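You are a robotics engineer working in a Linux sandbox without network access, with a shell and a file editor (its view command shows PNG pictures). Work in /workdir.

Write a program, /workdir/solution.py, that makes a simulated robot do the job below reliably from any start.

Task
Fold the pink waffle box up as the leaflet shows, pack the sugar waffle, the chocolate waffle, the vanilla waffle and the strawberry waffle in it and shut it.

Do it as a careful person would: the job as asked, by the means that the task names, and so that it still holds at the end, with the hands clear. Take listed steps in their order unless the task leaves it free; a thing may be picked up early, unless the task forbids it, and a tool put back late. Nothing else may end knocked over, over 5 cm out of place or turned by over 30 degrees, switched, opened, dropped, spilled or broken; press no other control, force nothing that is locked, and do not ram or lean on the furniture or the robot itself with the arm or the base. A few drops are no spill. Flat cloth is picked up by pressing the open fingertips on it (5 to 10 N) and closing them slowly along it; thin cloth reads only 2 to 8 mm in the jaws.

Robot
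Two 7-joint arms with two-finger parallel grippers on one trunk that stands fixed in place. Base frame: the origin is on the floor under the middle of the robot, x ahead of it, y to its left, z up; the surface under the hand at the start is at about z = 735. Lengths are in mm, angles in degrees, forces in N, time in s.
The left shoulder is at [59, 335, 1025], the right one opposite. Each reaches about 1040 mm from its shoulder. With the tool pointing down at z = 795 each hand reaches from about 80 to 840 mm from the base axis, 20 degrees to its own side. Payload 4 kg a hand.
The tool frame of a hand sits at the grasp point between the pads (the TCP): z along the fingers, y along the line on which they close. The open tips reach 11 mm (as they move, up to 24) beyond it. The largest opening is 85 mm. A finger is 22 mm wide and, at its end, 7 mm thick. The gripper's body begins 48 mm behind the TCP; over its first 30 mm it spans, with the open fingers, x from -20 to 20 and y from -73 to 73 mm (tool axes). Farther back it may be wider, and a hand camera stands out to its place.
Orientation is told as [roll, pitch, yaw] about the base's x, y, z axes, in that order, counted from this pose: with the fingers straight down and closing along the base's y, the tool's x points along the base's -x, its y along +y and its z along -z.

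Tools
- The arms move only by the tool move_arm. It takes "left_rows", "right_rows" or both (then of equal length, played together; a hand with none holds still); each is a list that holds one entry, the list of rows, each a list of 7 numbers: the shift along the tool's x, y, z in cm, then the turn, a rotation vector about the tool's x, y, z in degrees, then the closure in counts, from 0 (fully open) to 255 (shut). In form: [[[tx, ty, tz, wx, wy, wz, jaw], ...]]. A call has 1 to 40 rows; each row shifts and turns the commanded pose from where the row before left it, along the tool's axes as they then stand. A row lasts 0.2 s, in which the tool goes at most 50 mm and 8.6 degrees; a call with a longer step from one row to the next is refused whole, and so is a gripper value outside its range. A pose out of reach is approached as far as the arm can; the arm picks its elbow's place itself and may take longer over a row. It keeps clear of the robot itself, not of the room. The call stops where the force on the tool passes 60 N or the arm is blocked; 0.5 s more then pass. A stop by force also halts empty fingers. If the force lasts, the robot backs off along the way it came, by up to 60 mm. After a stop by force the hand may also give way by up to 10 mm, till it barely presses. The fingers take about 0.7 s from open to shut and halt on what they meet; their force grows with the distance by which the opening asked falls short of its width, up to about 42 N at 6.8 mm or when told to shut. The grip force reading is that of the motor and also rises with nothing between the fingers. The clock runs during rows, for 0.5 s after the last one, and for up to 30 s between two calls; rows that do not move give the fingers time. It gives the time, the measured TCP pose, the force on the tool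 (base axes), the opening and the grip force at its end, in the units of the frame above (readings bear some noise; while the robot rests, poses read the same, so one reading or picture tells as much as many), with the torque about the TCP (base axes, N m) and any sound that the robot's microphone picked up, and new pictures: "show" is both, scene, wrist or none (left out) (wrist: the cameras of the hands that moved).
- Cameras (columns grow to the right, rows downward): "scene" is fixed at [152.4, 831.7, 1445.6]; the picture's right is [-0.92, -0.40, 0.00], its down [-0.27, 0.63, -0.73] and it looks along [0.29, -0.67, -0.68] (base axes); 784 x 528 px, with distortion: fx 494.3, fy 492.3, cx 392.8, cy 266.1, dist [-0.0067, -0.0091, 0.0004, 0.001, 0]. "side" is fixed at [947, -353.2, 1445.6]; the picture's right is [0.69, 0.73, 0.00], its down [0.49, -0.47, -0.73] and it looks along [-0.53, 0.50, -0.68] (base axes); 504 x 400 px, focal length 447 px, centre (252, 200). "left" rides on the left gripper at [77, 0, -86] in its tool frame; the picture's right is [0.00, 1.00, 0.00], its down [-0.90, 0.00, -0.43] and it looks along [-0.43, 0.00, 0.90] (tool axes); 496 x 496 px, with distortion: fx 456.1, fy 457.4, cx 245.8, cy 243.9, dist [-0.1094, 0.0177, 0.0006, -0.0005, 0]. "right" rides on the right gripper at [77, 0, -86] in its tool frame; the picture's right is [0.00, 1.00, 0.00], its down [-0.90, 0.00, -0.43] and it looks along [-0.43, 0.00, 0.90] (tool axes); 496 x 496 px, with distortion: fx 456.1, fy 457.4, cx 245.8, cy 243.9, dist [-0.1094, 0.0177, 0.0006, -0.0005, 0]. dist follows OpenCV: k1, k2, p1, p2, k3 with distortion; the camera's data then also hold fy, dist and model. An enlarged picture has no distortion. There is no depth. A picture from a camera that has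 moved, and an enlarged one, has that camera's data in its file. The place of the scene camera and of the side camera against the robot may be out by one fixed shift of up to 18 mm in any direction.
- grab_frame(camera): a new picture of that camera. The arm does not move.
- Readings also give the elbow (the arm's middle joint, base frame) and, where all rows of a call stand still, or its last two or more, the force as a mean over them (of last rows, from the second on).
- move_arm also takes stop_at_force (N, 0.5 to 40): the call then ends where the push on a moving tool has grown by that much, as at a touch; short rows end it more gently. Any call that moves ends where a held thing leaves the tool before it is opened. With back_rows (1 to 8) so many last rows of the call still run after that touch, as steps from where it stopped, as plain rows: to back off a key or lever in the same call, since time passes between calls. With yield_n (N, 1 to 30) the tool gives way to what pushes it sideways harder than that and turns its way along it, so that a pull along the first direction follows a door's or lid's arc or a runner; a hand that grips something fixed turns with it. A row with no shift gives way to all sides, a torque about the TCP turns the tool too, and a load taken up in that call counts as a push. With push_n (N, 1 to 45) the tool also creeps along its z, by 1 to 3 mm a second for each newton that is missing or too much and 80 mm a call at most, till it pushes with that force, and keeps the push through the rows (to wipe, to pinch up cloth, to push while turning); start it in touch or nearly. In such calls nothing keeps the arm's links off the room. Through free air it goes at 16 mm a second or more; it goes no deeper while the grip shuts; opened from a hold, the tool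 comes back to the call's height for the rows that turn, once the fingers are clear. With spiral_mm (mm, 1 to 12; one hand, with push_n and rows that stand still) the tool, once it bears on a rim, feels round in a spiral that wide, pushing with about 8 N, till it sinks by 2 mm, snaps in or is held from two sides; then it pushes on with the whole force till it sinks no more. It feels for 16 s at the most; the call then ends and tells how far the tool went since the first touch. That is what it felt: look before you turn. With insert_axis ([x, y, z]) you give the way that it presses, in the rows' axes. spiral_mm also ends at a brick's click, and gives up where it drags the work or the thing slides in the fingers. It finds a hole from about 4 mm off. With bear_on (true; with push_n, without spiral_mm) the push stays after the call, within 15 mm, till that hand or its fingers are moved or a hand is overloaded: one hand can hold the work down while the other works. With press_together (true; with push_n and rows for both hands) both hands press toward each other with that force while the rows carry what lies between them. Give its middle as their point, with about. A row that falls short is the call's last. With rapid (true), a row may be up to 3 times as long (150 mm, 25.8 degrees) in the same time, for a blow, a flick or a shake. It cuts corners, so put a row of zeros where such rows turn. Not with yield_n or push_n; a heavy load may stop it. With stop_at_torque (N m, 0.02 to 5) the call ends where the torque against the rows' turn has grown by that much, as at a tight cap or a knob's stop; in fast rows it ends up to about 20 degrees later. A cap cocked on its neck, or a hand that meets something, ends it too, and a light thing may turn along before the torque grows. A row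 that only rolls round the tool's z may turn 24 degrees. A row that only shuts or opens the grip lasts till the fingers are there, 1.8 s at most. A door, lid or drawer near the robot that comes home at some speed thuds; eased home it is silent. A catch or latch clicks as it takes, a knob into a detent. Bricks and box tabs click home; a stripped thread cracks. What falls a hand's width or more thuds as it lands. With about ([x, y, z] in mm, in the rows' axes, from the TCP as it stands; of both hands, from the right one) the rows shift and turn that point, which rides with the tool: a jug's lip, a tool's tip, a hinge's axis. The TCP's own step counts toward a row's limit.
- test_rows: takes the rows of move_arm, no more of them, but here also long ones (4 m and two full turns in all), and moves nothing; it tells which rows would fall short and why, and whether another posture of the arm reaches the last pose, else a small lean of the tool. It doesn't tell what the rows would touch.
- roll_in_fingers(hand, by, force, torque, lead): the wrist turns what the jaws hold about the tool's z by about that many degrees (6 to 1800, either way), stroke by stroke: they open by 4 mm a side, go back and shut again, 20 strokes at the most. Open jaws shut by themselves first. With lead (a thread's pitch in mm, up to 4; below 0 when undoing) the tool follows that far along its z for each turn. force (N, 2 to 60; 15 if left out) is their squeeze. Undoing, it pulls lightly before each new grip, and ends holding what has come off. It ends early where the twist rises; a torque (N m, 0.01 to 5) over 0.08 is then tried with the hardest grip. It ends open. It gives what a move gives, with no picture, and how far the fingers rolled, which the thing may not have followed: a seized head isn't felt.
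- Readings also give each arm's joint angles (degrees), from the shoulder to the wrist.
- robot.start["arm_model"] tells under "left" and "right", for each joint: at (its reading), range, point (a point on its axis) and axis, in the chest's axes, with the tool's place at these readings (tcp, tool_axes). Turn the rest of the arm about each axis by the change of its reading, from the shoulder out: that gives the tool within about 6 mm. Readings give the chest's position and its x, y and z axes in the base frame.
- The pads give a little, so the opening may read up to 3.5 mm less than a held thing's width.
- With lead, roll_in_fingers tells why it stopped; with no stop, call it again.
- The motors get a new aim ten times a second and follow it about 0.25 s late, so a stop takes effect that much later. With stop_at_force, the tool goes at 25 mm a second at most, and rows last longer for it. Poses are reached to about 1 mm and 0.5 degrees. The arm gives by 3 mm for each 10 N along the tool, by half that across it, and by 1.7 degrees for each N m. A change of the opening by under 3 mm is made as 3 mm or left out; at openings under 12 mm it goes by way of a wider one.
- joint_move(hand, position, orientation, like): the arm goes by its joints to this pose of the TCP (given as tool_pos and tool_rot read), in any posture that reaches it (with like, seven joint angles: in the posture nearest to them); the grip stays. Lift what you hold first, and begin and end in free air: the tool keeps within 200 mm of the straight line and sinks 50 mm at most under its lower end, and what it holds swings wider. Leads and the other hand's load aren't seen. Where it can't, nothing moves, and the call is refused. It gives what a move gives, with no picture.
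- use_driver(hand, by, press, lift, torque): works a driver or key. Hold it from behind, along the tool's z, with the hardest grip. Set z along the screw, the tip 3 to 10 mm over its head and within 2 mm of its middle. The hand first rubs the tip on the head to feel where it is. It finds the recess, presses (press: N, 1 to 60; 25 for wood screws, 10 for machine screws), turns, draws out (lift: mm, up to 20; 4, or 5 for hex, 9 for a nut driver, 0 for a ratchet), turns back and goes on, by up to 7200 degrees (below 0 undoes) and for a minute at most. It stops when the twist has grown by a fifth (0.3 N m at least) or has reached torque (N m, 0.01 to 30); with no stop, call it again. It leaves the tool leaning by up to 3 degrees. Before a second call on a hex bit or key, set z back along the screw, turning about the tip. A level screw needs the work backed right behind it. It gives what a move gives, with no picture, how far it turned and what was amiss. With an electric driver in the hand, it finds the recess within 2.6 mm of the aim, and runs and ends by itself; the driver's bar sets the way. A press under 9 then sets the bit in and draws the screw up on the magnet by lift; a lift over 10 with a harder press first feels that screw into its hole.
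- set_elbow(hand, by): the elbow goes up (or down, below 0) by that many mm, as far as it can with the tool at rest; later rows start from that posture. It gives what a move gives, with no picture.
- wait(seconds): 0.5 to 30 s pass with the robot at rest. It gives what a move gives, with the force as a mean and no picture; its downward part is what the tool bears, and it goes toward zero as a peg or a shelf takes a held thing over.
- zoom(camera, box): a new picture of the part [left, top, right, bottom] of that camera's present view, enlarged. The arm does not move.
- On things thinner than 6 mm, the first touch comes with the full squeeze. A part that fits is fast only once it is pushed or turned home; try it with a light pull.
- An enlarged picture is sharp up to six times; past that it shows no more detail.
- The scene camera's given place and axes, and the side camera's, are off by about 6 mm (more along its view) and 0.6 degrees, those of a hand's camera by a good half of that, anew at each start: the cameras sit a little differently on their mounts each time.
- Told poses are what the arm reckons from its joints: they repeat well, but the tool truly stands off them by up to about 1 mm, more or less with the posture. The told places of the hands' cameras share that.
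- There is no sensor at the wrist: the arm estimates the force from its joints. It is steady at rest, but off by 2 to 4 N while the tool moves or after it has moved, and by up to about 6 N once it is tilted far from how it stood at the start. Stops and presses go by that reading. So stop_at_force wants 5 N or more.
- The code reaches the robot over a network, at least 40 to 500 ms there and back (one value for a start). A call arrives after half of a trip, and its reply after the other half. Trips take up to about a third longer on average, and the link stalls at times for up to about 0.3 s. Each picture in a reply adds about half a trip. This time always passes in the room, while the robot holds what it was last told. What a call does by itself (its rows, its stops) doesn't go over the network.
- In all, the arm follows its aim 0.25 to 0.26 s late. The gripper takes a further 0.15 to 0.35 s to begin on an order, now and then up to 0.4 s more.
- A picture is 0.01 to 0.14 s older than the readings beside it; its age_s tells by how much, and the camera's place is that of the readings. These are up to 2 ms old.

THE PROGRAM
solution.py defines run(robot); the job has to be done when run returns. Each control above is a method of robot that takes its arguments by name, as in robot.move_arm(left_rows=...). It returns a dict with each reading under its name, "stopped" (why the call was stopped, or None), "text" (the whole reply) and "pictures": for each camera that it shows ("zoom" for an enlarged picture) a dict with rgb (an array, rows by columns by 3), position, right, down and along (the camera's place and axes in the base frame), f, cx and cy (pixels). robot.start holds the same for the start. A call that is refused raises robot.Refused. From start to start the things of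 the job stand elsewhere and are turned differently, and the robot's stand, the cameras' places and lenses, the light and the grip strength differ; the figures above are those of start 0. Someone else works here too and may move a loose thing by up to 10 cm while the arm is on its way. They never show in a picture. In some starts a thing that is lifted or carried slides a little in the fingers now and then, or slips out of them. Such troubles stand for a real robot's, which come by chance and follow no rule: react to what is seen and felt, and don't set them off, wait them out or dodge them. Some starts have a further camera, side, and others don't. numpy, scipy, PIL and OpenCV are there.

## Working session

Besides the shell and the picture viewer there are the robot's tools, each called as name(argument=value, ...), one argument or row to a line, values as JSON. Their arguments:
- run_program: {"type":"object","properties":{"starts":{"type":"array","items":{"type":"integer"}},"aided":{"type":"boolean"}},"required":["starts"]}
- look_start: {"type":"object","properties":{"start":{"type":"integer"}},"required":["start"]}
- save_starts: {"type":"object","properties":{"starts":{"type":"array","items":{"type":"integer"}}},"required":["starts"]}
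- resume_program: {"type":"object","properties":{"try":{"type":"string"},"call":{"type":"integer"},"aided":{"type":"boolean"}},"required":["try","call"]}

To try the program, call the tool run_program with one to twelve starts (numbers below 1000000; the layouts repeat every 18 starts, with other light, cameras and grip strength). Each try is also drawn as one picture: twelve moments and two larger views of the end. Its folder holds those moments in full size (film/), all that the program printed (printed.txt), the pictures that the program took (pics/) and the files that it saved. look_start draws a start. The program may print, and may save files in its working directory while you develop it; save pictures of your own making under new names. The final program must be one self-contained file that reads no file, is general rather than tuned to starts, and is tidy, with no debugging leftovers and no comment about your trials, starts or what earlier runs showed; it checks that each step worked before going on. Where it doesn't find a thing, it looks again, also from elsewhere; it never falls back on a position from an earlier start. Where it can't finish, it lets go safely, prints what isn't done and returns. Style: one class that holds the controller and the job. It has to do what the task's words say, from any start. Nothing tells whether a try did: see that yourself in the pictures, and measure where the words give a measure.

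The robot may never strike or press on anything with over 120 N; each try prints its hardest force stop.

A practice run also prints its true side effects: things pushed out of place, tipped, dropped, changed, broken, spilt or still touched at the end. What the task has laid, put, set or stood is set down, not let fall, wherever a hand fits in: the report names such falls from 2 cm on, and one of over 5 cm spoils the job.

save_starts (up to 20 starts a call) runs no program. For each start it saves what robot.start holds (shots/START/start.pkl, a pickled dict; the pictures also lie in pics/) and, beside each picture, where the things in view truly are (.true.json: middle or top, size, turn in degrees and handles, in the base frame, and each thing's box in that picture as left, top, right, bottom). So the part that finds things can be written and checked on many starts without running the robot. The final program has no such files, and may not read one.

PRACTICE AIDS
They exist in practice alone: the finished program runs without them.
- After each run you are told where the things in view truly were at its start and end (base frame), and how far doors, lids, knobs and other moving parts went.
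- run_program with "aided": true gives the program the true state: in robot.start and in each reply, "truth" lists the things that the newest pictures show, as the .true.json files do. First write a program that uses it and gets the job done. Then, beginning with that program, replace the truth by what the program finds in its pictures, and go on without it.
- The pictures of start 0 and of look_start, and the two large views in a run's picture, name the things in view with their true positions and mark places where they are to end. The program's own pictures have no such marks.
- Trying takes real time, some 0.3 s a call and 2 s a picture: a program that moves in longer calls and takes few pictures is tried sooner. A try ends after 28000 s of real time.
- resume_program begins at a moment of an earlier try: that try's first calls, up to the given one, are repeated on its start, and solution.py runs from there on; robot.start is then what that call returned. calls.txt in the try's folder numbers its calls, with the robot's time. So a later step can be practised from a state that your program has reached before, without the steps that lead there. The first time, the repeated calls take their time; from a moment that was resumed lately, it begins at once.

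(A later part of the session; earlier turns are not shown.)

```bash
cd /workdir && ls && ls src runs && cat src/a_head.py src/b_arm.py
```

```text
build.py
exp.py
handview.py
lib.py
p.sh
pics
rect.py
runs
shots
solution.py
src
start0
view
runs:
002_start8
003_start8
004_start1
005_start1
006_start1
007_start1
008_start1
009_start1
010_start1
011_start1
012_start1
013_start1
014_start1

src:
a_head.py
b_arm.py
d_fold.py
dev.py
"""Folds a roll-front waffle box from its flat blank, packs four waffles in it and shuts it.

Box frame: origin on the table under the middle of the box's floor, y from the front wall to the lid,
x across, z up. Lengths are in mm, angles in degrees, forces in N.
"""
import cv2
import numpy as np
from scipy.optimize import least_squares
from scipy.spatial.transform import Rotation

LEFT, RIGHT = "left", "right"
UP = np.array([0.0, 0.0, 1.0])
TOOL_DOWN = np.diag([-1.0, 1.0, -1.0])

# The blank, measured between the middles of its creases.
CARD = 2.0
HALF_X, HALF_Y = 106.3, 85.5
WALL = 48.5
EAR_Y, EAR = 82.7, 56.0
RIM, INNER = 5.7, 45.5
LID, LID_HALF_X, WING, FLAP = 160.5, 102.0, 38.5, 40.0
LID_Y = HALF_Y + WALL

# The gripper.
FULL_OPENING = 85.0
PAD_HALF_WIDTH, PAD_THICKNESS = 11.0, 6.5
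GIVE_SIDEWAYS, GIVE_DOWN = 0.7, 0.3


class Trouble(Exception):
    """A step could not be done."""


def sin(angle):
    return np.sin(np.radians(angle))


def cos(angle):
    return np.cos(np.radians(angle))


def turn(axis, angle):
    """The matrix of a turn about an axis."""
    return Rotation.from_rotvec(np.radians(angle) * np.asarray(axis, float)).as_matrix()


def wrap(angle, period=360.0):
    return (angle + period / 2) % period - period / 2


def attitude(yaw, lean_x=0.0, lean_y=0.0):
    """Tool axes for fingers that point down, with the wrist leaning toward +x and +y."""
    return turn([-lean_y, lean_x, 0.0], 1.0) @ turn(UP, yaw) @ TOOL_DOWN


def attitude_of(axes):
    """The yaw and the two leans that give these tool axes."""
    back = -axes[:, 2]
    lean = np.degrees(np.arccos(np.clip(back[2], -1, 1))) * back[:2] / max(np.hypot(*back[:2]), 1e-9)
    upright = turn([lean[1], -lean[0], 0.0], 1.0) @ axes @ TOOL_DOWN
    return np.array([np.degrees(np.arctan2(upright[1, 0], upright[0, 0])), *lean])


def tip_reach(opening):
    """How far the fingertips stand beyond the TCP."""
    return 23.7 - 0.94 * (56.96 - np.sqrt(57.15 ** 2 - (opening / 2 - 4.7) ** 2))


class WaffleBoxJob:
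    """The controller of the two arms and the job that they do."""

    def __init__(self, robot):
        self.robot = robot
        self.reading = robot.start
        self.arms = robot.start["arm_model"]
        self.aim = {hand: self.pose(hand) for hand in (LEFT, RIGHT)}
        self.opening = {hand: FULL_OPENING for hand in (LEFT, RIGHT)}
        self.table = 735.0
        self.box = np.zeros(3)

    # ---------------------------------------------------------------- arms

    def pose(self, hand):
        """The measured TCP and tool axes."""
        angles = Rotation.from_euler("xyz", self.reading[hand + "_tool_rot"], degrees=True)
        return np.array(self.reading[hand + "_tool_pos"], float), angles.as_matrix() @ TOOL_DOWN

    def force(self, hand):
        return np.array(self.reading[hand + "_wrist_force"], float)

    def joints(self, hand):
        return np.array(self.reading[hand + "_joint angles"], float)

    def kinematics(self, hand, joints):
        """The TCP, the tool axes, and each joint's point and axis at these joint angles."""
        arm = self.arms[hand]
        axes = np.array(self.reading["chest axes"], float).T
        shift = np.array(self.reading["chest position"], float)
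        points, directions = [], []
        steps = Rotation.from_rotvec(np.radians(joints - arm["at"])[:, None] * np.array(arm["axis"])).as_matrix()
        for point, axis, step in zip(arm["point"], arm["axis"], steps):
            points.append(axes @ point + shift)
            directions.append(axes @ axis)
            axes = axes @ step
            shift = points[-1] - axes @ point
        return axes @ arm["tcp"] + shift, axes @ np.array(arm["tool_axes"]).T, np.array(points), np.array(directions)

    def follow(self, hand, poses, joints=None):
        """The joint angles with which the arm would go through these poses, ignoring its limits."""
        joints = self.joints(hand) if joints is None else joints
        result = []
        for place, axes in poses:
            for _ in range(3):
                tcp, now, points, directions = self.kinematics(hand, joints)
                error = np.r_[(place - tcp) / 300, Rotation.from_matrix(axes @ now.T).as_rotvec()]
                jacobian = np.vstack([np.cross(directions, tcp - points).T / 300, directions.T])
                joints = joints + np.degrees(jacobian.T @ np.linalg.solve(jacobian @ jacobian.T + 1e-3 * np.eye(6), error))
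            result.append(joints)
        return np.array(result)

    def move(self, hand, way, step=45.0, swing=8.0, **options):
        """Goes straight through the waypoints (TCP, axes[, opening]); a repeated one waits for a row."""
        place, axes = self.aim[hand]
        rows = []
        for goal, goal_axes, *opening in way:
            self.opening[hand] = opening[0] if opening else self.opening[hand]
            jaw = int(round(255 * (1 - self.opening[hand] / FULL_OPENING)))
            rotation = Rotation.from_matrix(axes.T @ goal_axes).as_rotvec(degrees=True)
            count = int(max(1, np.ceil(np.linalg.norm(goal - place) / step), np.ceil(np.linalg.norm(rotation) / swing)))
            for i in range(count):
                shift = (axes @ turn(rotation, i / count)).T @ (goal - place) / count
                rows.append([*map(float, shift / 10), *map(float, rotation / count), jaw])
            place, axes = goal, goal_axes
        self.aim[hand] = place, axes
        for first in range(0, len(rows), 40):
            self.reading = self.robot.move_arm(**{hand + "_rows": [rows[first:first + 40]]}, **options)
            if self.reading["stopped"] or "out of reach" in self.reading["text"]:
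                self.aim[hand] = self.pose(hand)
                return False
        return True

    def shift(self, hand, by, step=45.0, **options):
        place, axes = self.aim[hand]
        return self.move(hand, [(place + by, axes)], step, **options)

    def rest(self, seconds):
        self.reading = self.robot.wait(seconds=seconds)

    def travel(self, hand, goal, goal_axes, opening=None, height=130.0):
        """Rises to this height over the table, crosses over, turning the way the wrist allows, and comes down."""
        place, axes = self.aim[hand]
        level = self.table + height
        start = np.array([place[0], place[1], max(place[2], level)])
        end = np.array([goal[0], goal[1], max(goal[2], level)])
        first, last = attitude_of(axes), attitude_of(goal_axes)
        limits = np.array(self.arms[hand]["range"])
        short = wrap(last[0] - first[0])
        ways = []
        for swing in (short, short - np.copysign(360, short)):
            change = np.r_[swing, last[1:] - first[1:]]
            count = int(max(np.linalg.norm(end - start) / 44, np.linalg.norm(change) / 7.8)) + 1
            way = [(start + t * (end - start), attitude(*(first + t * change))) for t in np.linspace(0, 1, count + 1)]
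            joints = self.follow(hand, way + [(goal, goal_axes)])[-1]
            ways.append((min(limits[6, 1] - abs(joints[6]), 25.0), way))
        way = max(ways, key=lambda entry: entry[0])[1]
        opening = self.opening[hand] if opening is None else opening
        way = [way[0]] + [(*pose, opening) for pose in way[1:] + [(goal, goal_axes)]]
        if not self.move(hand, way):
            raise Trouble(f"the {hand} hand did not get to its place")
        self.aim[hand] = self.pose(hand)

    # ---------------------------------------------------------------- box frame

    def at(self, x, y, z):
        """A point of the box frame in the base frame."""
        return np.array([*self.box[:2], self.table]) + turn(UP, self.box[2]) @ [x, y, z]

    def axes(self, yaw, lean_x=0.0, lean_y=0.0):
        """An attitude that is told in the box frame."""
        return turn(UP, self.box[2]) @ attitude(yaw, lean_x, lean_y)

    @staticmethod
    def tip_at(point, axes, opening):
        """The TCP pose that puts the middle between the fingertips over a point, their lowest corner at its height."""
        drop = PAD_HALF_WIDTH * abs(axes[2, 0]) + (opening / 2 + PAD_THICKNESS) * abs(axes[2, 1])
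        return point + drop * UP - tip_reach(opening) * axes[:, 2], axes

    def hold(self, hand, x, y, axes, push=24.0, opening=70.0, height=130.0):
        """Presses the card on the table with both fingertips."""
        self.travel(hand, *self.tip_at(self.at(x, y, CARD + 6), axes, opening), opening, height)
        free = self.force(hand)
        self.shift(hand, -UP * (6 + push * GIVE_DOWN), step=3.0)
        felt = self.force(hand) - free
        self.shift(hand, [*(GIVE_SIDEWAYS * felt[:2]), np.clip(felt[2] - push, -12, 12) * GIVE_DOWN], step=3.0)

    def lift_off(self, hand):
        """Takes a hand that presses straight off the card."""
        place, axes = self.pose(hand)
        self.move(hand, [(place, axes), (place + 10 * UP, axes)], step=5.0)

    def drag(self, hand, goal):
        """Slides the box to a new pose (x, y, yaw) with a hand that presses on it."""
        place, axes = self.aim[hand]
        origin = self.at(0, 0, 0)
        change = np.r_[goal[:2] - self.box[:2], 0.0]
        swing = wrap(goal[2] - self.box[2])
        way = [(origin + t * change + turn(UP, t * swing) @ (place - origin), turn(UP, t * swing) @ axes)
               for t in np.linspace(0, 1, 2 + int(max(np.linalg.norm(change) / 14, abs(swing) / 3)))]
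        self.move(hand, way)
        self.box = np.array(goal, float)
```

```bash
cd /workdir && cat src/d_fold.py src/dev.py build.py exp.py p.sh rect.py
```

```text
    # ---------------------------------------------------------------- folding

    def flap_poses(self, hinge, outward, yaw, opening):
        """Gives a function for the poses of a hand that works on a flap with the sides of its two fingers.

        Its arguments: how far the fingers' near sides stand out from the crease, the height of their tips,
        by how much the first finger is higher than the second, and by how much it is nearer to the crease.
        """
        outward = turn(UP, self.box[2]) @ [*outward, 0.0]
        along = np.cross(UP, outward)
        span = opening + PAD_THICKNESS

        def pose(out, height, higher=0.0, nearer=0.0):
            axes = turn(outward, np.degrees(higher / span)) @ turn(UP, np.degrees(nearer / span)) @ self.axes(yaw)
            point = self.at(*hinge, height) + outward * (out + PAD_HALF_WIDTH)
            return point - tip_reach(opening) * axes[:, 2], axes

        return pose, outward, along

    def catch_edge(self, hand, pose, outward, length, opening, push=9.0, height=130.0):
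        """Gets the fingers' sides behind the edge of a flap that lies flat on the table.

        One finger bears on the edge and lifts it by friction; then the other, still down on the table,
        takes the edge over well above its tip. Gives the table's height, the edge's distance from the
        crease, and the rows of that handover.
        """
        lead = 5.0
        self.travel(hand, *pose(length + 10, 5.0, -0.8, lead), opening, height)
        free = self.force(hand)
        self.move(hand, [pose(length + 10, -5.0, -0.8, lead)], step=2.5, stop_at_force=6.0)
        floor = self.pose(hand)[0][2] - pose(length + 10, 0.0, -0.8, lead)[0][2] - 0.4
        out = length + lead / 2 - push * GIVE_SIDEWAYS
        self.move(hand, [pose(length + 8, floor, -0.8, lead), pose(out, floor, -0.8, lead)], step=2.5)
        for _ in range(2):
            missing = push - (self.force(hand) - free) @ outward
            if abs(missing) < 2.0:
                break
            out -= np.clip(missing * GIVE_SIDEWAYS, -4, 4)
            self.move(hand, [pose(out, floor, -0.8, lead)], step=2.5)
        way = [pose(out - 0.4 * t, floor + 3.5 * t, -0.8 + 7 * t, lead) for t in np.linspace(0.25, 1, 4)]
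        way += [pose(out - 0.4, floor + 3.5, 6.2, lead * t) for t in np.linspace(0.5, -1, 4)]
        way += [pose(out - 1.0 - 0.5 * t, floor + 3.5 + 2.5 * t, 6.2 * (1 - t), -lead) for t in np.linspace(0.33, 1, 3)]
        return floor, out - lead / 2 + push * GIVE_SIDEWAYS, way

    def fold_flap(self, hand, hinge, outward, length, angle, yaw, opening=70.0, dwell=7.0):
        """Folds a flat flap over to this angle and keeps it there till the crease has set."""
        pose, outward, _ = self.flap_poses(hinge, outward, yaw, opening)
        floor, edge, way = self.catch_edge(hand, pose, outward, length, opening)
        overlap = 9.0
        for a in np.arange(25.0, 86.0, 6.0):
            squeeze = np.interp(a, [25, 45, 85], [6.5, 5.0, 1.0])
            way.append(pose(length * cos(a) + (edge - length) - squeeze, floor + length * sin(a) - overlap))
        radius = length - overlap - 2
        over = [pose(radius * cos(a) + (edge - length) - 1.0 * sin(a), floor + 1 + radius * sin(a) + 0.5 * cos(a))
                for a in np.linspace(92, angle, 2 + int((angle - 92) / 8))]
        self.move(hand, way + over)
        self.rest(dwell)
        self.move(hand, over[::-2] + [pose(18.0, floor + radius), pose(18.0, floor + length + 12)])

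    def fold_ear(self, hand, side, end, axes, angle=145.0, dwell=5.0):
        """Swings the ear at this side and end of the standing side wall inward with the shut fingers."""
        def pose(a, gap=0.0):
            along, normal = np.array([-side * sin(a), end * cos(a), 0]), np.array([side * cos(a), end * sin(a), 0])
            facing = axes.T @ turn(UP, self.box[2]) @ normal
            body = PAD_HALF_WIDTH * abs(facing[0]) + PAD_THICKNESS * abs(facing[1])
            centre = np.array([side * (HALF_X + 2), end * EAR_Y, 12.0]) + 34 * along + (body + gap) * normal
            return self.tip_at(self.at(*centre), axes, 0.0)

        self.travel(hand, *pose(0.0, 22.0), 0.0, height=95.0)
        arc = [pose(a) for a in np.linspace(0, angle, 13)]
        self.move(hand, arc)
        self.rest(dwell)
        self.move(hand, arc[-2:5:-2] + [pose(65.0, 5.0)])

    def raise_front(self, hand):
        """Stands the front wall up and creases its rim and inner wall over toward the inside."""
        length, opening = WALL + RIM + INNER, 60.0
        pose, outward, _ = self.flap_poses((0, -HALF_Y), (0, -1), -90.0, opening)
        floor, edge, way = self.catch_edge(hand, pose, outward, length, opening, push=8.0)
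        for a in np.arange(11.0, 88.0, 4.0):
            radius = np.interp(a, [10, 30], [length - 1, length - 4])
            squeeze = np.interp(a, [10, 45, 85], [5.5, 4.0, 1.0])
            overlap = np.interp(a, [10, 50, 85], [9.0, 10.0, 14.0])
            way.append(pose(radius * cos(a) + (edge - length) - squeeze, floor + radius * sin(a) - overlap))
        over = [pose(-3 - 33 * cos(a), floor + WALL + 1.5 + 33 * sin(a)) for a in np.linspace(90, -15, 10)]
        self.move(hand, way + over)
        self.rest(7.0)
        self.move(hand, over[-2:1:-2] + [pose(0.0, 110.0)])


# ======================================================================== development only
np.set_printoptions(precision=1, suppress=True, linewidth=220)
PIV = {'right side': (106.3, 0), 'left side': (-106.3, 0), 'back wall': (0, 85.5), 'front wall': (0, -85.5)}
class Spy:
    def __init__(s, robot, arm_model):
        s.r = robot; s.start = dict(robot.start); s.start.setdefault('arm_model', arm_model); s.Refused = robot.Refused; s.job = None; s.n = CALL0; s.truth = {}
    def __getattr__(s, name):
        f = getattr(s.r, name)
        def call(**k):
            r = f(**k); s.n += 1; j = s.job
            if r.get('truth'): s.truth = {x['name'].replace('pink waffle box ', ''): x for x in r['truth']}
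            if name in ('move_arm', 'joint_move', 'set_elbow'):
                for h in (LEFT, RIGHT):
                    if h + '_rows' in k or k.get('hand') == h:
                        Rb = turn(UP, j.box[2]); p = np.array(r[h + '_tool_pos'])
                        R = Rotation.from_euler('xyz', r[h + '_tool_rot'], degrees=True).as_matrix() @ TOOL_DOWN
                        tip = Rb.T @ (p + tip_reach(min(85, r[h + '_width'])) * R[:, 2] - j.at(0, 0, 0))
                        print(f"#{s.n} {r['clock']:.0f}s {h[0]} tip", tip, 'lag', Rb.T @ (j.aim[h][0] - p), 'att', attitude_of(Rb.T @ R), 'F', Rb.T @ r[h + '_wrist_force'], f"w{r[h + '_width']} g{r[h + '_gripper_force']}", 'q', np.round(r[h + '_joint angles']).astype(int), (r['stopped'] or '')[:70] if 'as much as' not in (r['stopped'] or '') else 'touch')
                        LOG.append(dict(n=s.n, hand=h, rows=k.get(h + '_rows'), q=r[h + '_joint angles'], p=r[h + '_tool_pos'], rot=r[h + '_tool_rot'], F=r[h + '_wrist_force'], stopped=r['stopped'], clock=r['clock']))
            if name not in ('grab_frame', 'zoom'):
                for l in r['text'].split('\n'):
                    if l.split(':')[0] not in r and 'allow a turn' not in l and 'as much as' not in l: print('     >', l[:300])
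            return r
        return call
LOG = []
class Dev(WaffleBoxJob):
    def true_box(s):
        T = s.robot.truth; b = T.get('pink waffle box')
        if not b: return None
        A = [(0, 0)]; P = [b['centre'][:2]]
        for k, v in PIV.items():
            if k in T: A.append(v); P.append(T[k]['pivot'][:2])
        A = np.array(A, float); P = np.array(P, float)
        f = lambda x: np.r_[(A @ turn(UP, x[2])[:2, :2].T + x[:2] - P).ravel(), x[2] - b['yaw']]
        return least_squares(f, [*b['centre'][:2], b['yaw']]).x
    def report(s, tag=''):
        T = s.robot.truth; b = T.get('pink waffle box'); t = s.true_box()
        print(f'== {tag} #{s.robot.n} box', t, 'est-true', None if t is None else s.box - t, 'tilt', b and b['tilt'], {k: v['now'] for k, v in T.items() if abs(v.get('now', 0)) > .4})
    def peek(s, tag='', cam='side', take=True):
        if cam not in CAMS: cam = 'scene'
        s.robot.grab_frame(camera=cam); s.report(tag)
        if take and s.true_box() is not None: s.box = s.true_box()
    def mark(s, name):
        st = {k: v for k, v in s.__dict__.items() if k not in ('robot', 'reading')}
        import pickle; pickle.dump(dict(state=st, n=s.robot.n, reading={k: v for k, v in s.reading.items() if k not in ('pictures', 'truth', 'scene', 'side', 'left', 'right')}), open(f'mark_{name}.pkl', 'wb'))
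        print(f'@@ MARK {name} call {s.robot.n} clock {s.reading["clock"]}')
def run(robot):
    import json, pickle, base64
    global CALL0, CAMS
    saved = pickle.loads(base64.b64decode(STATE)) if STATE else None
    CALL0 = saved['n'] if saved else 0
    CAMS = ['left', 'right', 'scene', 'side']
    spy = Spy(robot, saved and saved['state']['arms'])
    if saved: spy.start = {**saved['reading'], **spy.start}
    j = Dev(spy); spy.job = j
    if saved: j.__dict__.update(saved['state'])
    try:
        script(j)
    except Trouble as e:
        print('TROUBLE', e)
    finally:
        json.dump(LOG, open('log.json', 'w'))
import sys, glob, base64, pickle
# usage: build.py script.py [run_dir mark]
parts = sorted(glob.glob('src/[a-z]_*.py'))
txt = ''.join(open(p).read() for p in parts if not p.endswith('z_run.py'))
state = None
if len(sys.argv) > 2:
    raw = open(glob.glob(f'runs/{sys.argv[2]}*')[0] + f'/mark_{sys.argv[3]}.pkl', 'rb').read()
    state = base64.b64encode(raw).decode(); print('resume at call', pickle.loads(raw)['n'])
txt += open('src/dev.py').read() + f'\nSTATE = {state!r}\n' + open(sys.argv[1]).read()
open('solution.py', 'w').write(txt); compile(txt, 'solution.py', 'exec')
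def script(j):
    j.peek('start', 'scene')
    j.hold(LEFT, 20, 0, j.axes(0), push=10)
    j.drag(LEFT, np.array([410, 190, 0.]))
    j.lift_off(LEFT)
    j.travel(LEFT, *j.tip_at(j.at(170, 30, 100), j.axes(0), 70))
    j.peek('dragged')
    j.hold(RIGHT, -70, 0, j.axes(0, -15))
    j.peek('held')
    j.fold_flap(LEFT, (HALF_X, 0), (1, 0), WALL, 132, 0)
    j.peek('far wall'); j.mark('far')
    j.lift_off(RIGHT)
    j.travel(RIGHT, *j.tip_at(j.at(-175, -20, 60), j.axes(0), 70), height=60)
    j.hold(LEFT, 65, -10, j.axes(0, 15), height=80)
    j.peek('held')
    j.fold_flap(RIGHT, (-HALF_X, -10), (-1, 0), WALL, 132, 0)
    j.peek('near wall'); j.mark('near')
#!/bin/bash
# print the log of the newest (or given) run compactly
d=${1:-$(ls -d runs/* | tail -1)}
cut -c1-${2:-330} $d/printed.txt
import json, numpy as np, cv2
from scipy.spatial.transform import Rotation as Rot
def load(p):
    c = json.load(open(p+'.json')); c['rgb'] = cv2.imread(p+'.png')[:, :, ::-1].copy(); return c
def project(c, P):
    P = np.asarray(P, float) - np.array(c['position'])
    z = P @ np.array(c['along']); x = P @ np.array(c['right'])/z; y = P @ np.array(c['down'])/z
    d = c.get('dist')
    if d is not None:
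        r2 = x*x+y*y; k = 1+d[0]*r2+d[1]*r2*r2+d[4]*r2**3
        x, y = x*k+2*d[2]*x*y+d[3]*(r2+2*x*x), y*k+d[2]*(r2+2*y*y)+2*d[3]*x*y
    return np.stack([c['f']*x+c['cx'], c.get('fy', c['f'])*y+c['cy']], -1)
def ortho(c, cen, yaw, xr, yr, s=3, z=737):
    # image: columns = box y, rows = box x
    Y, X = np.meshgrid(np.arange(yr[0], yr[1], 1/s), np.arange(xr[0], xr[1], 1/s))
    a = np.radians(yaw)
    P = np.stack([cen[0]+X*np.cos(a)-Y*np.sin(a), cen[1]+X*np.sin(a)+Y*np.cos(a), 0*X+z], -1)
    uv = project(c, P).astype(np.float32)
    return cv2.remap(c['rgb'], uv[..., 0], uv[..., 1], cv2.INTER_LINEAR)
def grid(im, xr, yr, s, step=20):
    im = im.copy()
    for x in range(int(np.ceil(xr[0]/step))*step, int(xr[1]), step):
        r = int(round((x-xr[0])*s)); cv2.putText(im, str(x), (0, r), 0, .4, (255,255,0), 1)
        for y in range(int(np.ceil(yr[0]/step))*step, int(yr[1]), step):
            cc = int(round((y-yr[0])*s)); cv2.drawMarker(im, (cc, r), (0,255,255), cv2.MARKER_CROSS, 5, 1)
    for y in range(int(np.ceil(yr[0]/step))*step, int(yr[1]), step):
        cv2.putText(im, str(y), (int(round((y-yr[0])*s)), 10), 0, .4, (255,255,0), 1)
    return im
```

```bash
cd /workdir && ./p.sh runs/014_start1 260; echo; echo ------; ./p.sh runs/010_start1 220 | head -70
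```

```text
== start #1 box [379.6 148.9  -5.8] est-true [-379.6 -148.9    5.8] tilt 0 {}
#2 2s l tip [19.3 -0.1  7.8] lag [0.7 0.1 0.3] att [ 0.1  0.1 -0.1] F [-0.3 -0.2  0.5] w70.3 g0.1 q [ 13  41 -22 118  31  27 128] 
#3 4s l tip [19.5 -0.2  2.7] lag [-0.1  0.2 -3.8] att [ 0.1 -0.1 -0.1] F [-2.2 -0.9  7.4] w70.8 g2.1 q [ 14  41 -21 118  32  26 127] 
#4 4s l tip [19.4 -0.4  2.7] lag [-1.4 -0.1 -4.5] att [ 0.1 -0.2 -0.2] F [-0.3 -0.6  9.4] w71.2 g3.0 q [ 14  41 -21 118  32  26 127] 
#5 6s l tip [44.1 43.1  2.3] lag [-0.   1.9 -4.1] att [5.2 0.  0.6] F [-3.5 -3.  12. ] w71.5 g3.7 q [  5  42 -22 116  31  27 130] 
#6 7s l tip [18.4 -3.3 11.9] lag [-0.6  0.6  0.1] att [-0.6 -0.1  0.7] F [-0.6 -0.1  0.7] w70.3 g0.1 q [  4  41 -23 116  31  29 131] stopped in row 3 (left hand): the held thing left the tool; the comman
#7 9s l tip [170.6  30.4 100. ] lag [-0.6 -0.4  0.1] att [-0.1 -0.1  0. ] F [-0.4 -0.6 -0.4] w70.3 g0.0 q [ -5  45 -29  84  24  58 150] 
== dragged #8 box [405.2 175.6  -2.4] est-true [ 4.8 14.4  2.4] tilt 0 {}
#9 13s r tip [-70.7  -1.1  10.9] lag [0.8 1.1 0. ] att [ -0.2 -15.1   0.1] F [-0.1  0.8  0.5] w70.3 g0.0 q [ 46  61 -44  84  64  61  65] 
#10 15s r tip [-70.7   0.2   5.6] lag [-0.1 -1.3 -7.5] att [ -0.3 -15.1   0.2] F [-1.9 -1.2 12.9] w71.5 g4.7 q [ 47  61 -44  84  64  60  65] 
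#11 16s r tip [-70.7   0.1   5.6] lag [ -1.4  -2.6 -10.7] att [ -0.3 -15.2   0.2] F [-1.2 -1.3 17. ] w72.5 g6.1 q [ 47  61 -44  84  65  60  64] 
== held #12 box [405.2 175.8  -2.2] est-true [-0.  -0.2 -0.1] tilt 0 {}
#13 18s l tip [174.7  -0.3   4.9] lag [1.1 0.3 0.2] att [3.6 0.1 0.5] F [-1.6 -0.9  0.7] w70.3 g0.0 q [  2  54 -26  84  28  48 141] 
#14 20s l tip [176.2  -0.2   0.5] lag [-0.4  0.3 -5.4] att [3.7 0.1 0.4] F [-1.2 -0.   1.6] w70.3 g0.1 q [  2  55 -26  84  28  47 140] touch
#15 21s l tip [162.9   1.    0.8] lag [-0.9 -1.  -0.7] att [3.8 0.1 0.7] F [2.7 0.2 1.5] w70.3 g0.6 q [  2  53 -26  88  28  45 139] 
#16 22s l tip [159.6   0.5   0.9] lag [-0.9 -0.5 -0.8] att [ 3.8 -0.   0.7] F [3.1 0.4 1.1] w70.3 g0.6 q [  2  53 -26  88  28  45 139] 
#17 23s l tip [156.7   0.7   0.9] lag [-1.  -0.7 -0.8] att [ 3.8 -0.   0.7] F [ 3.  -0.5  0.7] w70.3 g0.2 q [  2  53 -26  89  28  44 139] 
#18 30s l tip [84.6  0.2 28. ] lag [ 0.6 -0.3  0.6] att [ 0.4 -0.   0.2] F [ 1.1  0.2 -0.5] w70.3 g0.2 q [  2  44 -27 103  30  40 136] 
#20 39s l tip [134.7   0.3  60.3] lag [ 0.6 -0.4  0.3] att [ 0.4 -0.   0.2] F [-1.4 -0.8  0.1] w70.3 g0.0 q [  0  46 -30  92  28  50 141] 
== far wall #21 box [392.  176.6  -2.5] est-true [13.2 -0.8  0.3] tilt 0 {'right side': 1.2}
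@@ MARK far call 21 clock 38.9
#22 41s r tip [-55.4   2.1  26.1] lag [ -2.   -2.5 -10.2] att [ -0.  -15.    0.1] F [-0.2  0.8 -2.1] w70.3 g0.1 q [ 46  60 -45  82  63  62  67] 
#23 42s r tip [-173.6  -17.3   70.5] lag [ -1.4  -2.7 -10.4] att [ 0.1 -0.1 -0.1] F [ 0.4  0.4 -0.9] w70.3 g0.1 q [ 43  56 -56  87  50  64  68] 
#24 44s l tip [65.4 -9.9 10.2] lag [-0.3 -0.1  0.7] att [ 0.2 15.   0.1] F [-1.6 -0.9  0.2] w70.3 g0.2 q [  1  53 -31  92  23  56 143] 
#25 45s l tip [ 64.7 -10.6   5. ] lag [ 0.9  0.7 -7.4] att [ 0.2 14.7 -0.2] F [-3.6  0.  16.6] w72.5 g6.4 q [  2  54 -30  93  23  55 142] 
#26 47s l tip [ 64.7 -10.2   4.9] lag [-0.4  0.9 -9.6] att [ 0.2 14.5  0. ] F [-2.7 -0.9 21. ] w72.5 g7.9 q [  1  53 -30  93  23  55 142] 
== held #27 box [392.2 176.6  -2.4] est-true [-0.2  0.  -0.1] tilt 0 {'right side': 1.2}
#28 48s r tip [-176.    -9.7    5. ] lag [ 0.2 -0.3  0.1] att [ 3.7 -0.2 -0.5] F [-0.   0.8 -0.1] w70.3 g0.1 q [ 45  62 -52  88  56  58  68] 
#29 50s r tip [-176.6   -9.7    1.1] lag [ 0.8 -0.4 -6. ] att [ 3.7 -0.2 -0.3] F [-0.6 -0.2  0.9] w70.3 g0.6 q [ 45  62 -52  88  56  58  68] touch
#30 52s r tip [-164.3  -10.8    1.2] lag [ 2.2  0.7 -0.5] att [ 3.5  0.3 -0.5] F [-5.7 -0.2  2. ] w70.3 g1.0 q [ 44  63 -52  88  55  57  69] 
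#31 53s r tip [-161.9  -10.8    1.3] lag [ 2.1  0.7 -0.6] att [ 3.5  0.4 -0.5] F [-5.8 -0.   2.1] w70.3 g0.7 q [ 44  63 -52  88  55  58  70] 
#32 54s r tip [-160.2  -10.7    1.2] lag [ 2.7  0.6 -0.4] att [ 3.5  0.4 -0.5] F [-6.  -0.8  2.3] w70.8 g1.2 q [ 43  63 -52  88  55  58  70] 
#33 60s r tip [-86.3 -10.9  28.2] lag [-0.6  1.   1. ] att [-0.1  0.3 -0.4] F [-1.  -0.2 -0.4] w70.3 g0.1 q [ 38  62 -52  81  52  62  78] 
#35 69s r tip [-134.7  -10.6   60.2] lag [-0.6  0.7  0.9] att [-0.   0.2 -0.4] F [ 0.8  1.  -2.3] w70.0 g0.0 q [ 40  58 -55  84  50  64  73] 
== near wall #36 box [410.4 176.8  -1.7] est-true [-18.2  -0.2  -0.7] tilt 0 {'left side': 0.6, 'right side': 1.1}
@@ MARK near call 36 clock 69.3

------
[2.0] above left p_box [169.5  -0.5  21.1] cmd-p [0.5 0.5 0.9] rpy [-0.1  0.1  0.2] F [-1.6 -0.2 -0.1] w 85.2 g 0.1 q  
[6.2] above right p_box [-40.7   0.5  22.5] cmd-p [ 0.7 -0.5 -0.5] rpy [-0.  -0.1 -0.1] F [-1.4  0.5 -0.4] w 85.2 g 0.0 q  
[7.9] touch right p_box [-40.4   0.1  13.6] cmd-p [  0.4  -0.1 -13.6] rpy [ 0.  -0.1 -0.2] F [-1.2 -0.1  1.4] w 85.2 g 0.8 q  stopped in row 6 (right hand): the force on the tool changed by as much as was asked; the 
[9.1] press right p_box [-40.3   1.1  12.9] cmd-p [-0.1 -1.   0.7] rpy [-0.2 -0.3 -0.1] F [-3.2 -6.2 26.1] w 86.0 g 2.4 q  
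[11.0] touch left p_box [169.5  -1.2  10.5] cmd-p [  2.5   1.2 -10.5] rpy [ 0.  -0.1  2. ] F [0.2 0.5 0.4] w 85.2 g 0.4 q  stopped in row 7 (left hand): the force on the tool changed by as much as was asked; the c
[11.8] down left p_box [171.2   0.8  10.7] cmd-p [-0.9 -0.8 -0.5] rpy [-0.3  0.2  3.4] F [-1.2 -0.7  2. ] w 85.2 g 0.2 q  
[14.0] edge left p_box [166.4   1.3  11.7] cmd-p [-6.7 -1.3 -1.5] rpy [-0.3 -0.6  2.6] F [9.1 0.9 0. ] w 85.2 g 0.0 q  
edge BOX ([380.0, 149.0, 736.0], -6.0, 0) {'right side': 0.9}
[15.4] lift left p_box [165.5   1.4  14.2] cmd-p [-6.3 -2.  -0.8] rpy [ 3.  -0.8  2.5] F [ 9.1  1.2 -1.6] w 85.2 g 0.2 q  
lift BOX ([379.0, 150.0, 736.0], -6.0, 0) {'right side': 6.8}
[17.0] swap left p_box [165.2   1.1  14.5] cmd-p [-6.  -1.7 -1.1] rpy [ 3.4 -0.3 -1.6] F [ 8.4 -1.5 -1. ] w 85.2 g 0.1 q  
swap BOX ([379.0, 150.0, 736.0], -6.0, 0) {'right side': 7.3}
[18.2] a16 left p_box [164.3   1.3  16.7] cmd-p [-6.8 -1.3 -1.3] rpy [ 0.  -0.7 -1.5] F [ 8.4 -1.6 -0.8] w 85.2 g 0.0 q  
a16 BOX ([379.0, 150.0, 736.0], -6.0, 0) {'right side': 13.4}
[19.6] a25 left p_box [160.9   1.5  23.1] cmd-p [-7.1 -1.5 -1.6] rpy [-0.2 -0.5  0.4] F [10.  -0.6  0.3] w 85.2 g 0.0 q  
a25 BOX ([379.0, 150.0, 736.0], -6.0, 0) {'right side': 21.2}
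[21.0] a35 left p_box [157.9   2.   30.2] cmd-p [-7.2 -2.  -2.5] rpy [-0.2 -0.5  0.4] F [9.6 0.2 1.2] w 85.2 g 0.1 q  
a35 BOX ([379.0, 150.0, 736.0], -6.0, 0) {'right side': 30.4}
[22.4] a45 left p_box [153.    2.   37.3] cmd-p [-6.8 -2.  -3.2] rpy [-0.2 -0.4  0.4] F [ 7.8 -0.6  2.8] w 85.2 g 0.1 q  
a45 BOX ([379.0, 150.0, 736.0], -6.0, 0) {'right side': 41.0}
[24.2] a60 left p_box [141.8   1.5  44.2] cmd-p [-4.5 -1.5 -2.4] rpy [-0.2 -0.2  0.4] F [ 5.2 -1.9  2.9] w 85.2 g 0.2 q  
a60 BOX ([379.0, 150.0, 736.0], -6.0, 0) {'right side': 58.5}
[26.1] a75 left p_box [128.5   1.3  47.3] cmd-p [-1.7 -1.3 -0.7] rpy [-0.1  0.1  0.4] F [ 2.6 -0.6 -0.4] w 85.2 g 0.1 q  
a75 BOX ([379.0, 150.0, 736.0], -6.0, 0) {'right side': 76.0}
[27.9] a90 left p_box [116.6   1.2  48.7] cmd-p [-1.3 -1.2 -0.5] rpy [-0.1  0.1  0.4] F [ 2.7 -1.2 -0.3] w 85.2 g 0.2 q  
a90 BOX ([379.0, 150.0, 736.0], -6.0, 0) {'right side': 90.7}
[29.3] back left p_box [150.4   1.2  48.3] cmd-p [-0.4 -1.2 -0.1] rpy [-0.2  0.3  0.4] F [ 0.3 -0.8 -0.5] w 85.2 g 0.1 q  
back BOX ([379.0, 150.0, 736.0], -6.0, 0) {'right side': 43.6}
later BOX ([379.0, 150.0, 736.0], -6.0, 0) {'right side': 43.6}
[42.4] over106 left p_box [106.9   1.   47.6] cmd-p [-0.9 -1.  -1.4] rpy [-0.1  0.1  0.3] F [-0.7  0.3  0.3] w 85.2 g 0.1 q  
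over106 BOX ([379.0, 150.0, 736.0], -6.0, 0) {'right side': 43.6}
[44.0] back left p_box [150.1   0.9  48.6] cmd-p [-0.1 -0.9 -0.4] rpy [-0.2  0.2  0.3] F [-0.7 -1.  -0.4] w 85.2 g 0.2 q  
back BOX ([379.0, 150.0, 736.0], -6.0, 0) {'right side': 43.6}
[46.8] over100 left p_box [101.4   1.   46.9] cmd-p [-1.4 -1.  -0.7] rpy [-0.1  0.1  0.3] F [ 0.8 -0.3  0.2] w 85.2 g 0.1 q  
over100 BOX ([379.0, 150.0, 736.0], -6.0, 0) {'right side': 43.6}
[48.6] back left p_box [150.3   1.6  48. ] cmd-p [-0.3 -1.6  0.2] rpy [-0.2  0.3  0.3] F [-0.4 -0.  -0.3] w 85.2 g 0.0 q  
back BOX ([379.0, 150.0, 736.0], -6.0, 0) {'right side': 43.6}
[51.7] over92 left p_box [95.9  0.6 47. ] cmd-p [-3.9 -0.6 -0.8] rpy [-0.2  0.6  0.3] F [ 5.6 -0.9 -0.4] w 85.2 g 0.2 q  
over92 BOX ([380.0, 150.0, 736.0], -6.0, 0) {'right side': 43.6}
[53.5] back left p_box [151.6   1.4  47.2] cmd-p [-1.6 -1.4  1. ] rpy [-0.2  0.3  0.3] F [-2.3 -0.   0.6] w 85.2 g 0.1 q  
back BOX ([380.0, 150.0, 736.0], -6.0, 0) {'right side': 43.6}
later BOX ([380.0, 151.0, 736.0], -6.0, 0) {'right side': 43.6}
```

View /workdir/runs/014_start1/film.png

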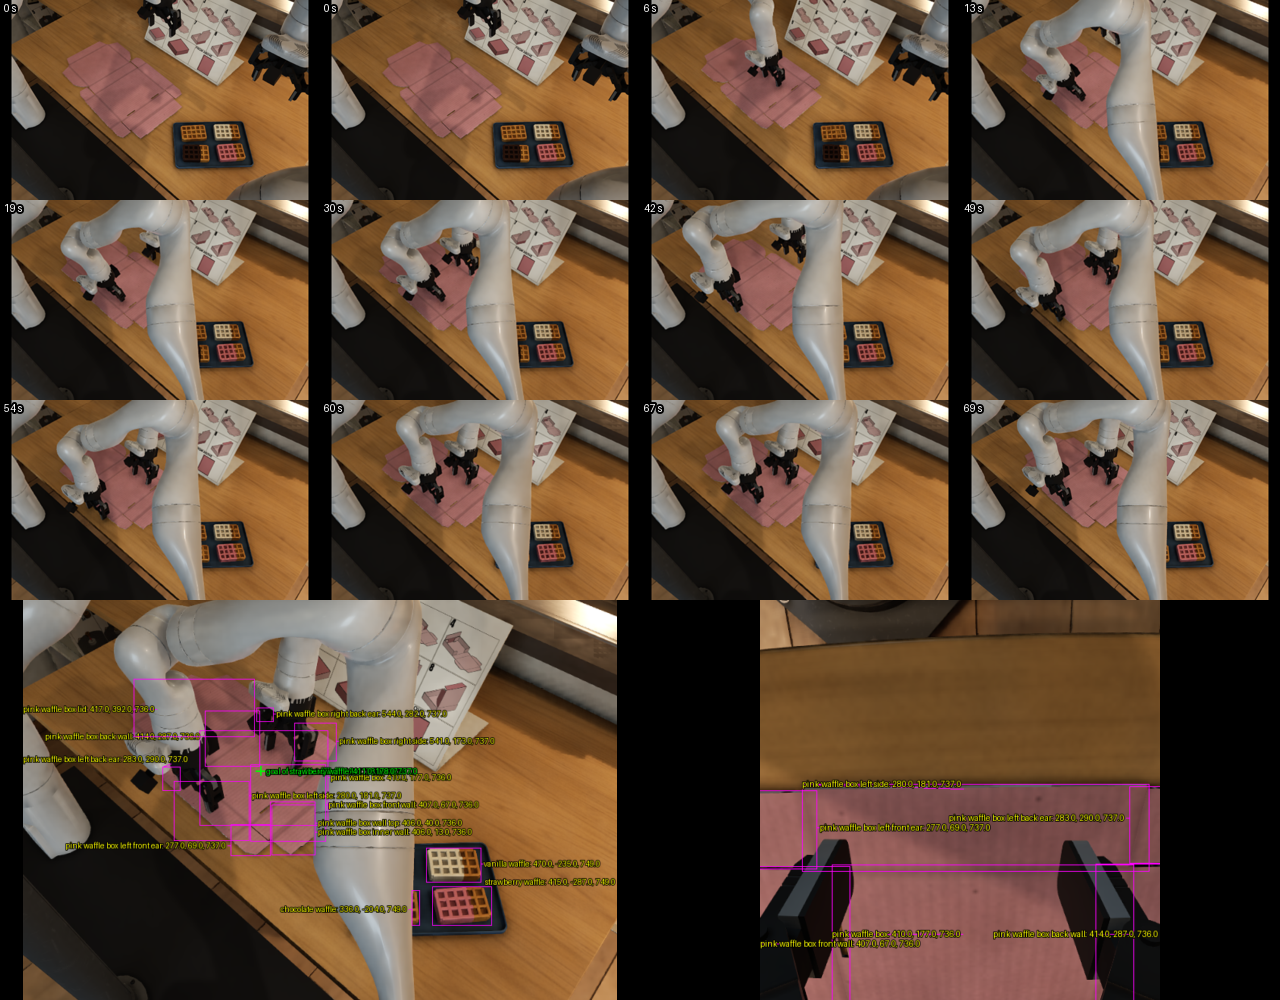

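```bash
cd /workdir && cat runs/010_start1/calls.txt | cut -c1-260 | head -12; grep -n "push_n" -r lib.py runs/*/*.py 2>/dev/null | head; ls runs/010_start1 runs/014_start1
```

```text
1 2.0 s move_arm
2 6.2 s move_arm
3 7.9 s move_arm
4 9.1 s move_arm
5 11.0 s move_arm
6 11.8 s move_arm
7 14.0 s move_arm
8 15.4 s move_arm
9 17.0 s move_arm
10 18.2 s move_arm
11 19.6 s move_arm
12 21.0 s move_arm
lib.py:61:        if r['stopped'] or 'out of reach' in r['text'] or 'push_n' in kw: s.sync(h)
runs/004_start1/solution.py:61:        if r['stopped'] or 'out of reach' in r['text'] or 'push_n' in kw: s.sync(h)
runs/004_start1/solution.py:69:    d.go('right', [(None, None)]*3, push_n=15, bear_on=True, tag='press')
runs/005_start1/solution.py:61:        if r['stopped'] or 'out of reach' in r['text'] or 'push_n' in kw: s.sync(h)
runs/006_start1/solution.py:61:        if r['stopped'] or 'out of reach' in r['text'] or 'push_n' in kw: s.sync(h)
runs/006_start1/solution.py:69:    d.go('right', [(None, None)]*3, push_n=35, bear_on=True, tag='press')
runs/007_start1/solution.py:61:        if r['stopped'] or 'out of reach' in r['text'] or 'push_n' in kw: s.sync(h)
runs/008_start1/solution.py:61:        if r['stopped'] or 'out of reach' in r['text'] or 'push_n' in kw: s.sync(h)
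runs/009_start1/solution.py:61:        if r['stopped'] or 'out of reach' in r['text'] or 'push_n' in kw: s.sync(h)
runs/010_start1/solution.py:61:        if r['stopped'] or 'out of reach' in r['text'] or 'push_n' in kw: s.sync(h)
runs/010_start1:
calls.txt
film
film.png
pics
printed.txt
solution.py

runs/014_start1:
calls.txt
film
film.png
log.json
mark_far.pkl
mark_near.pkl
pics
printed.txt
solution.py
```

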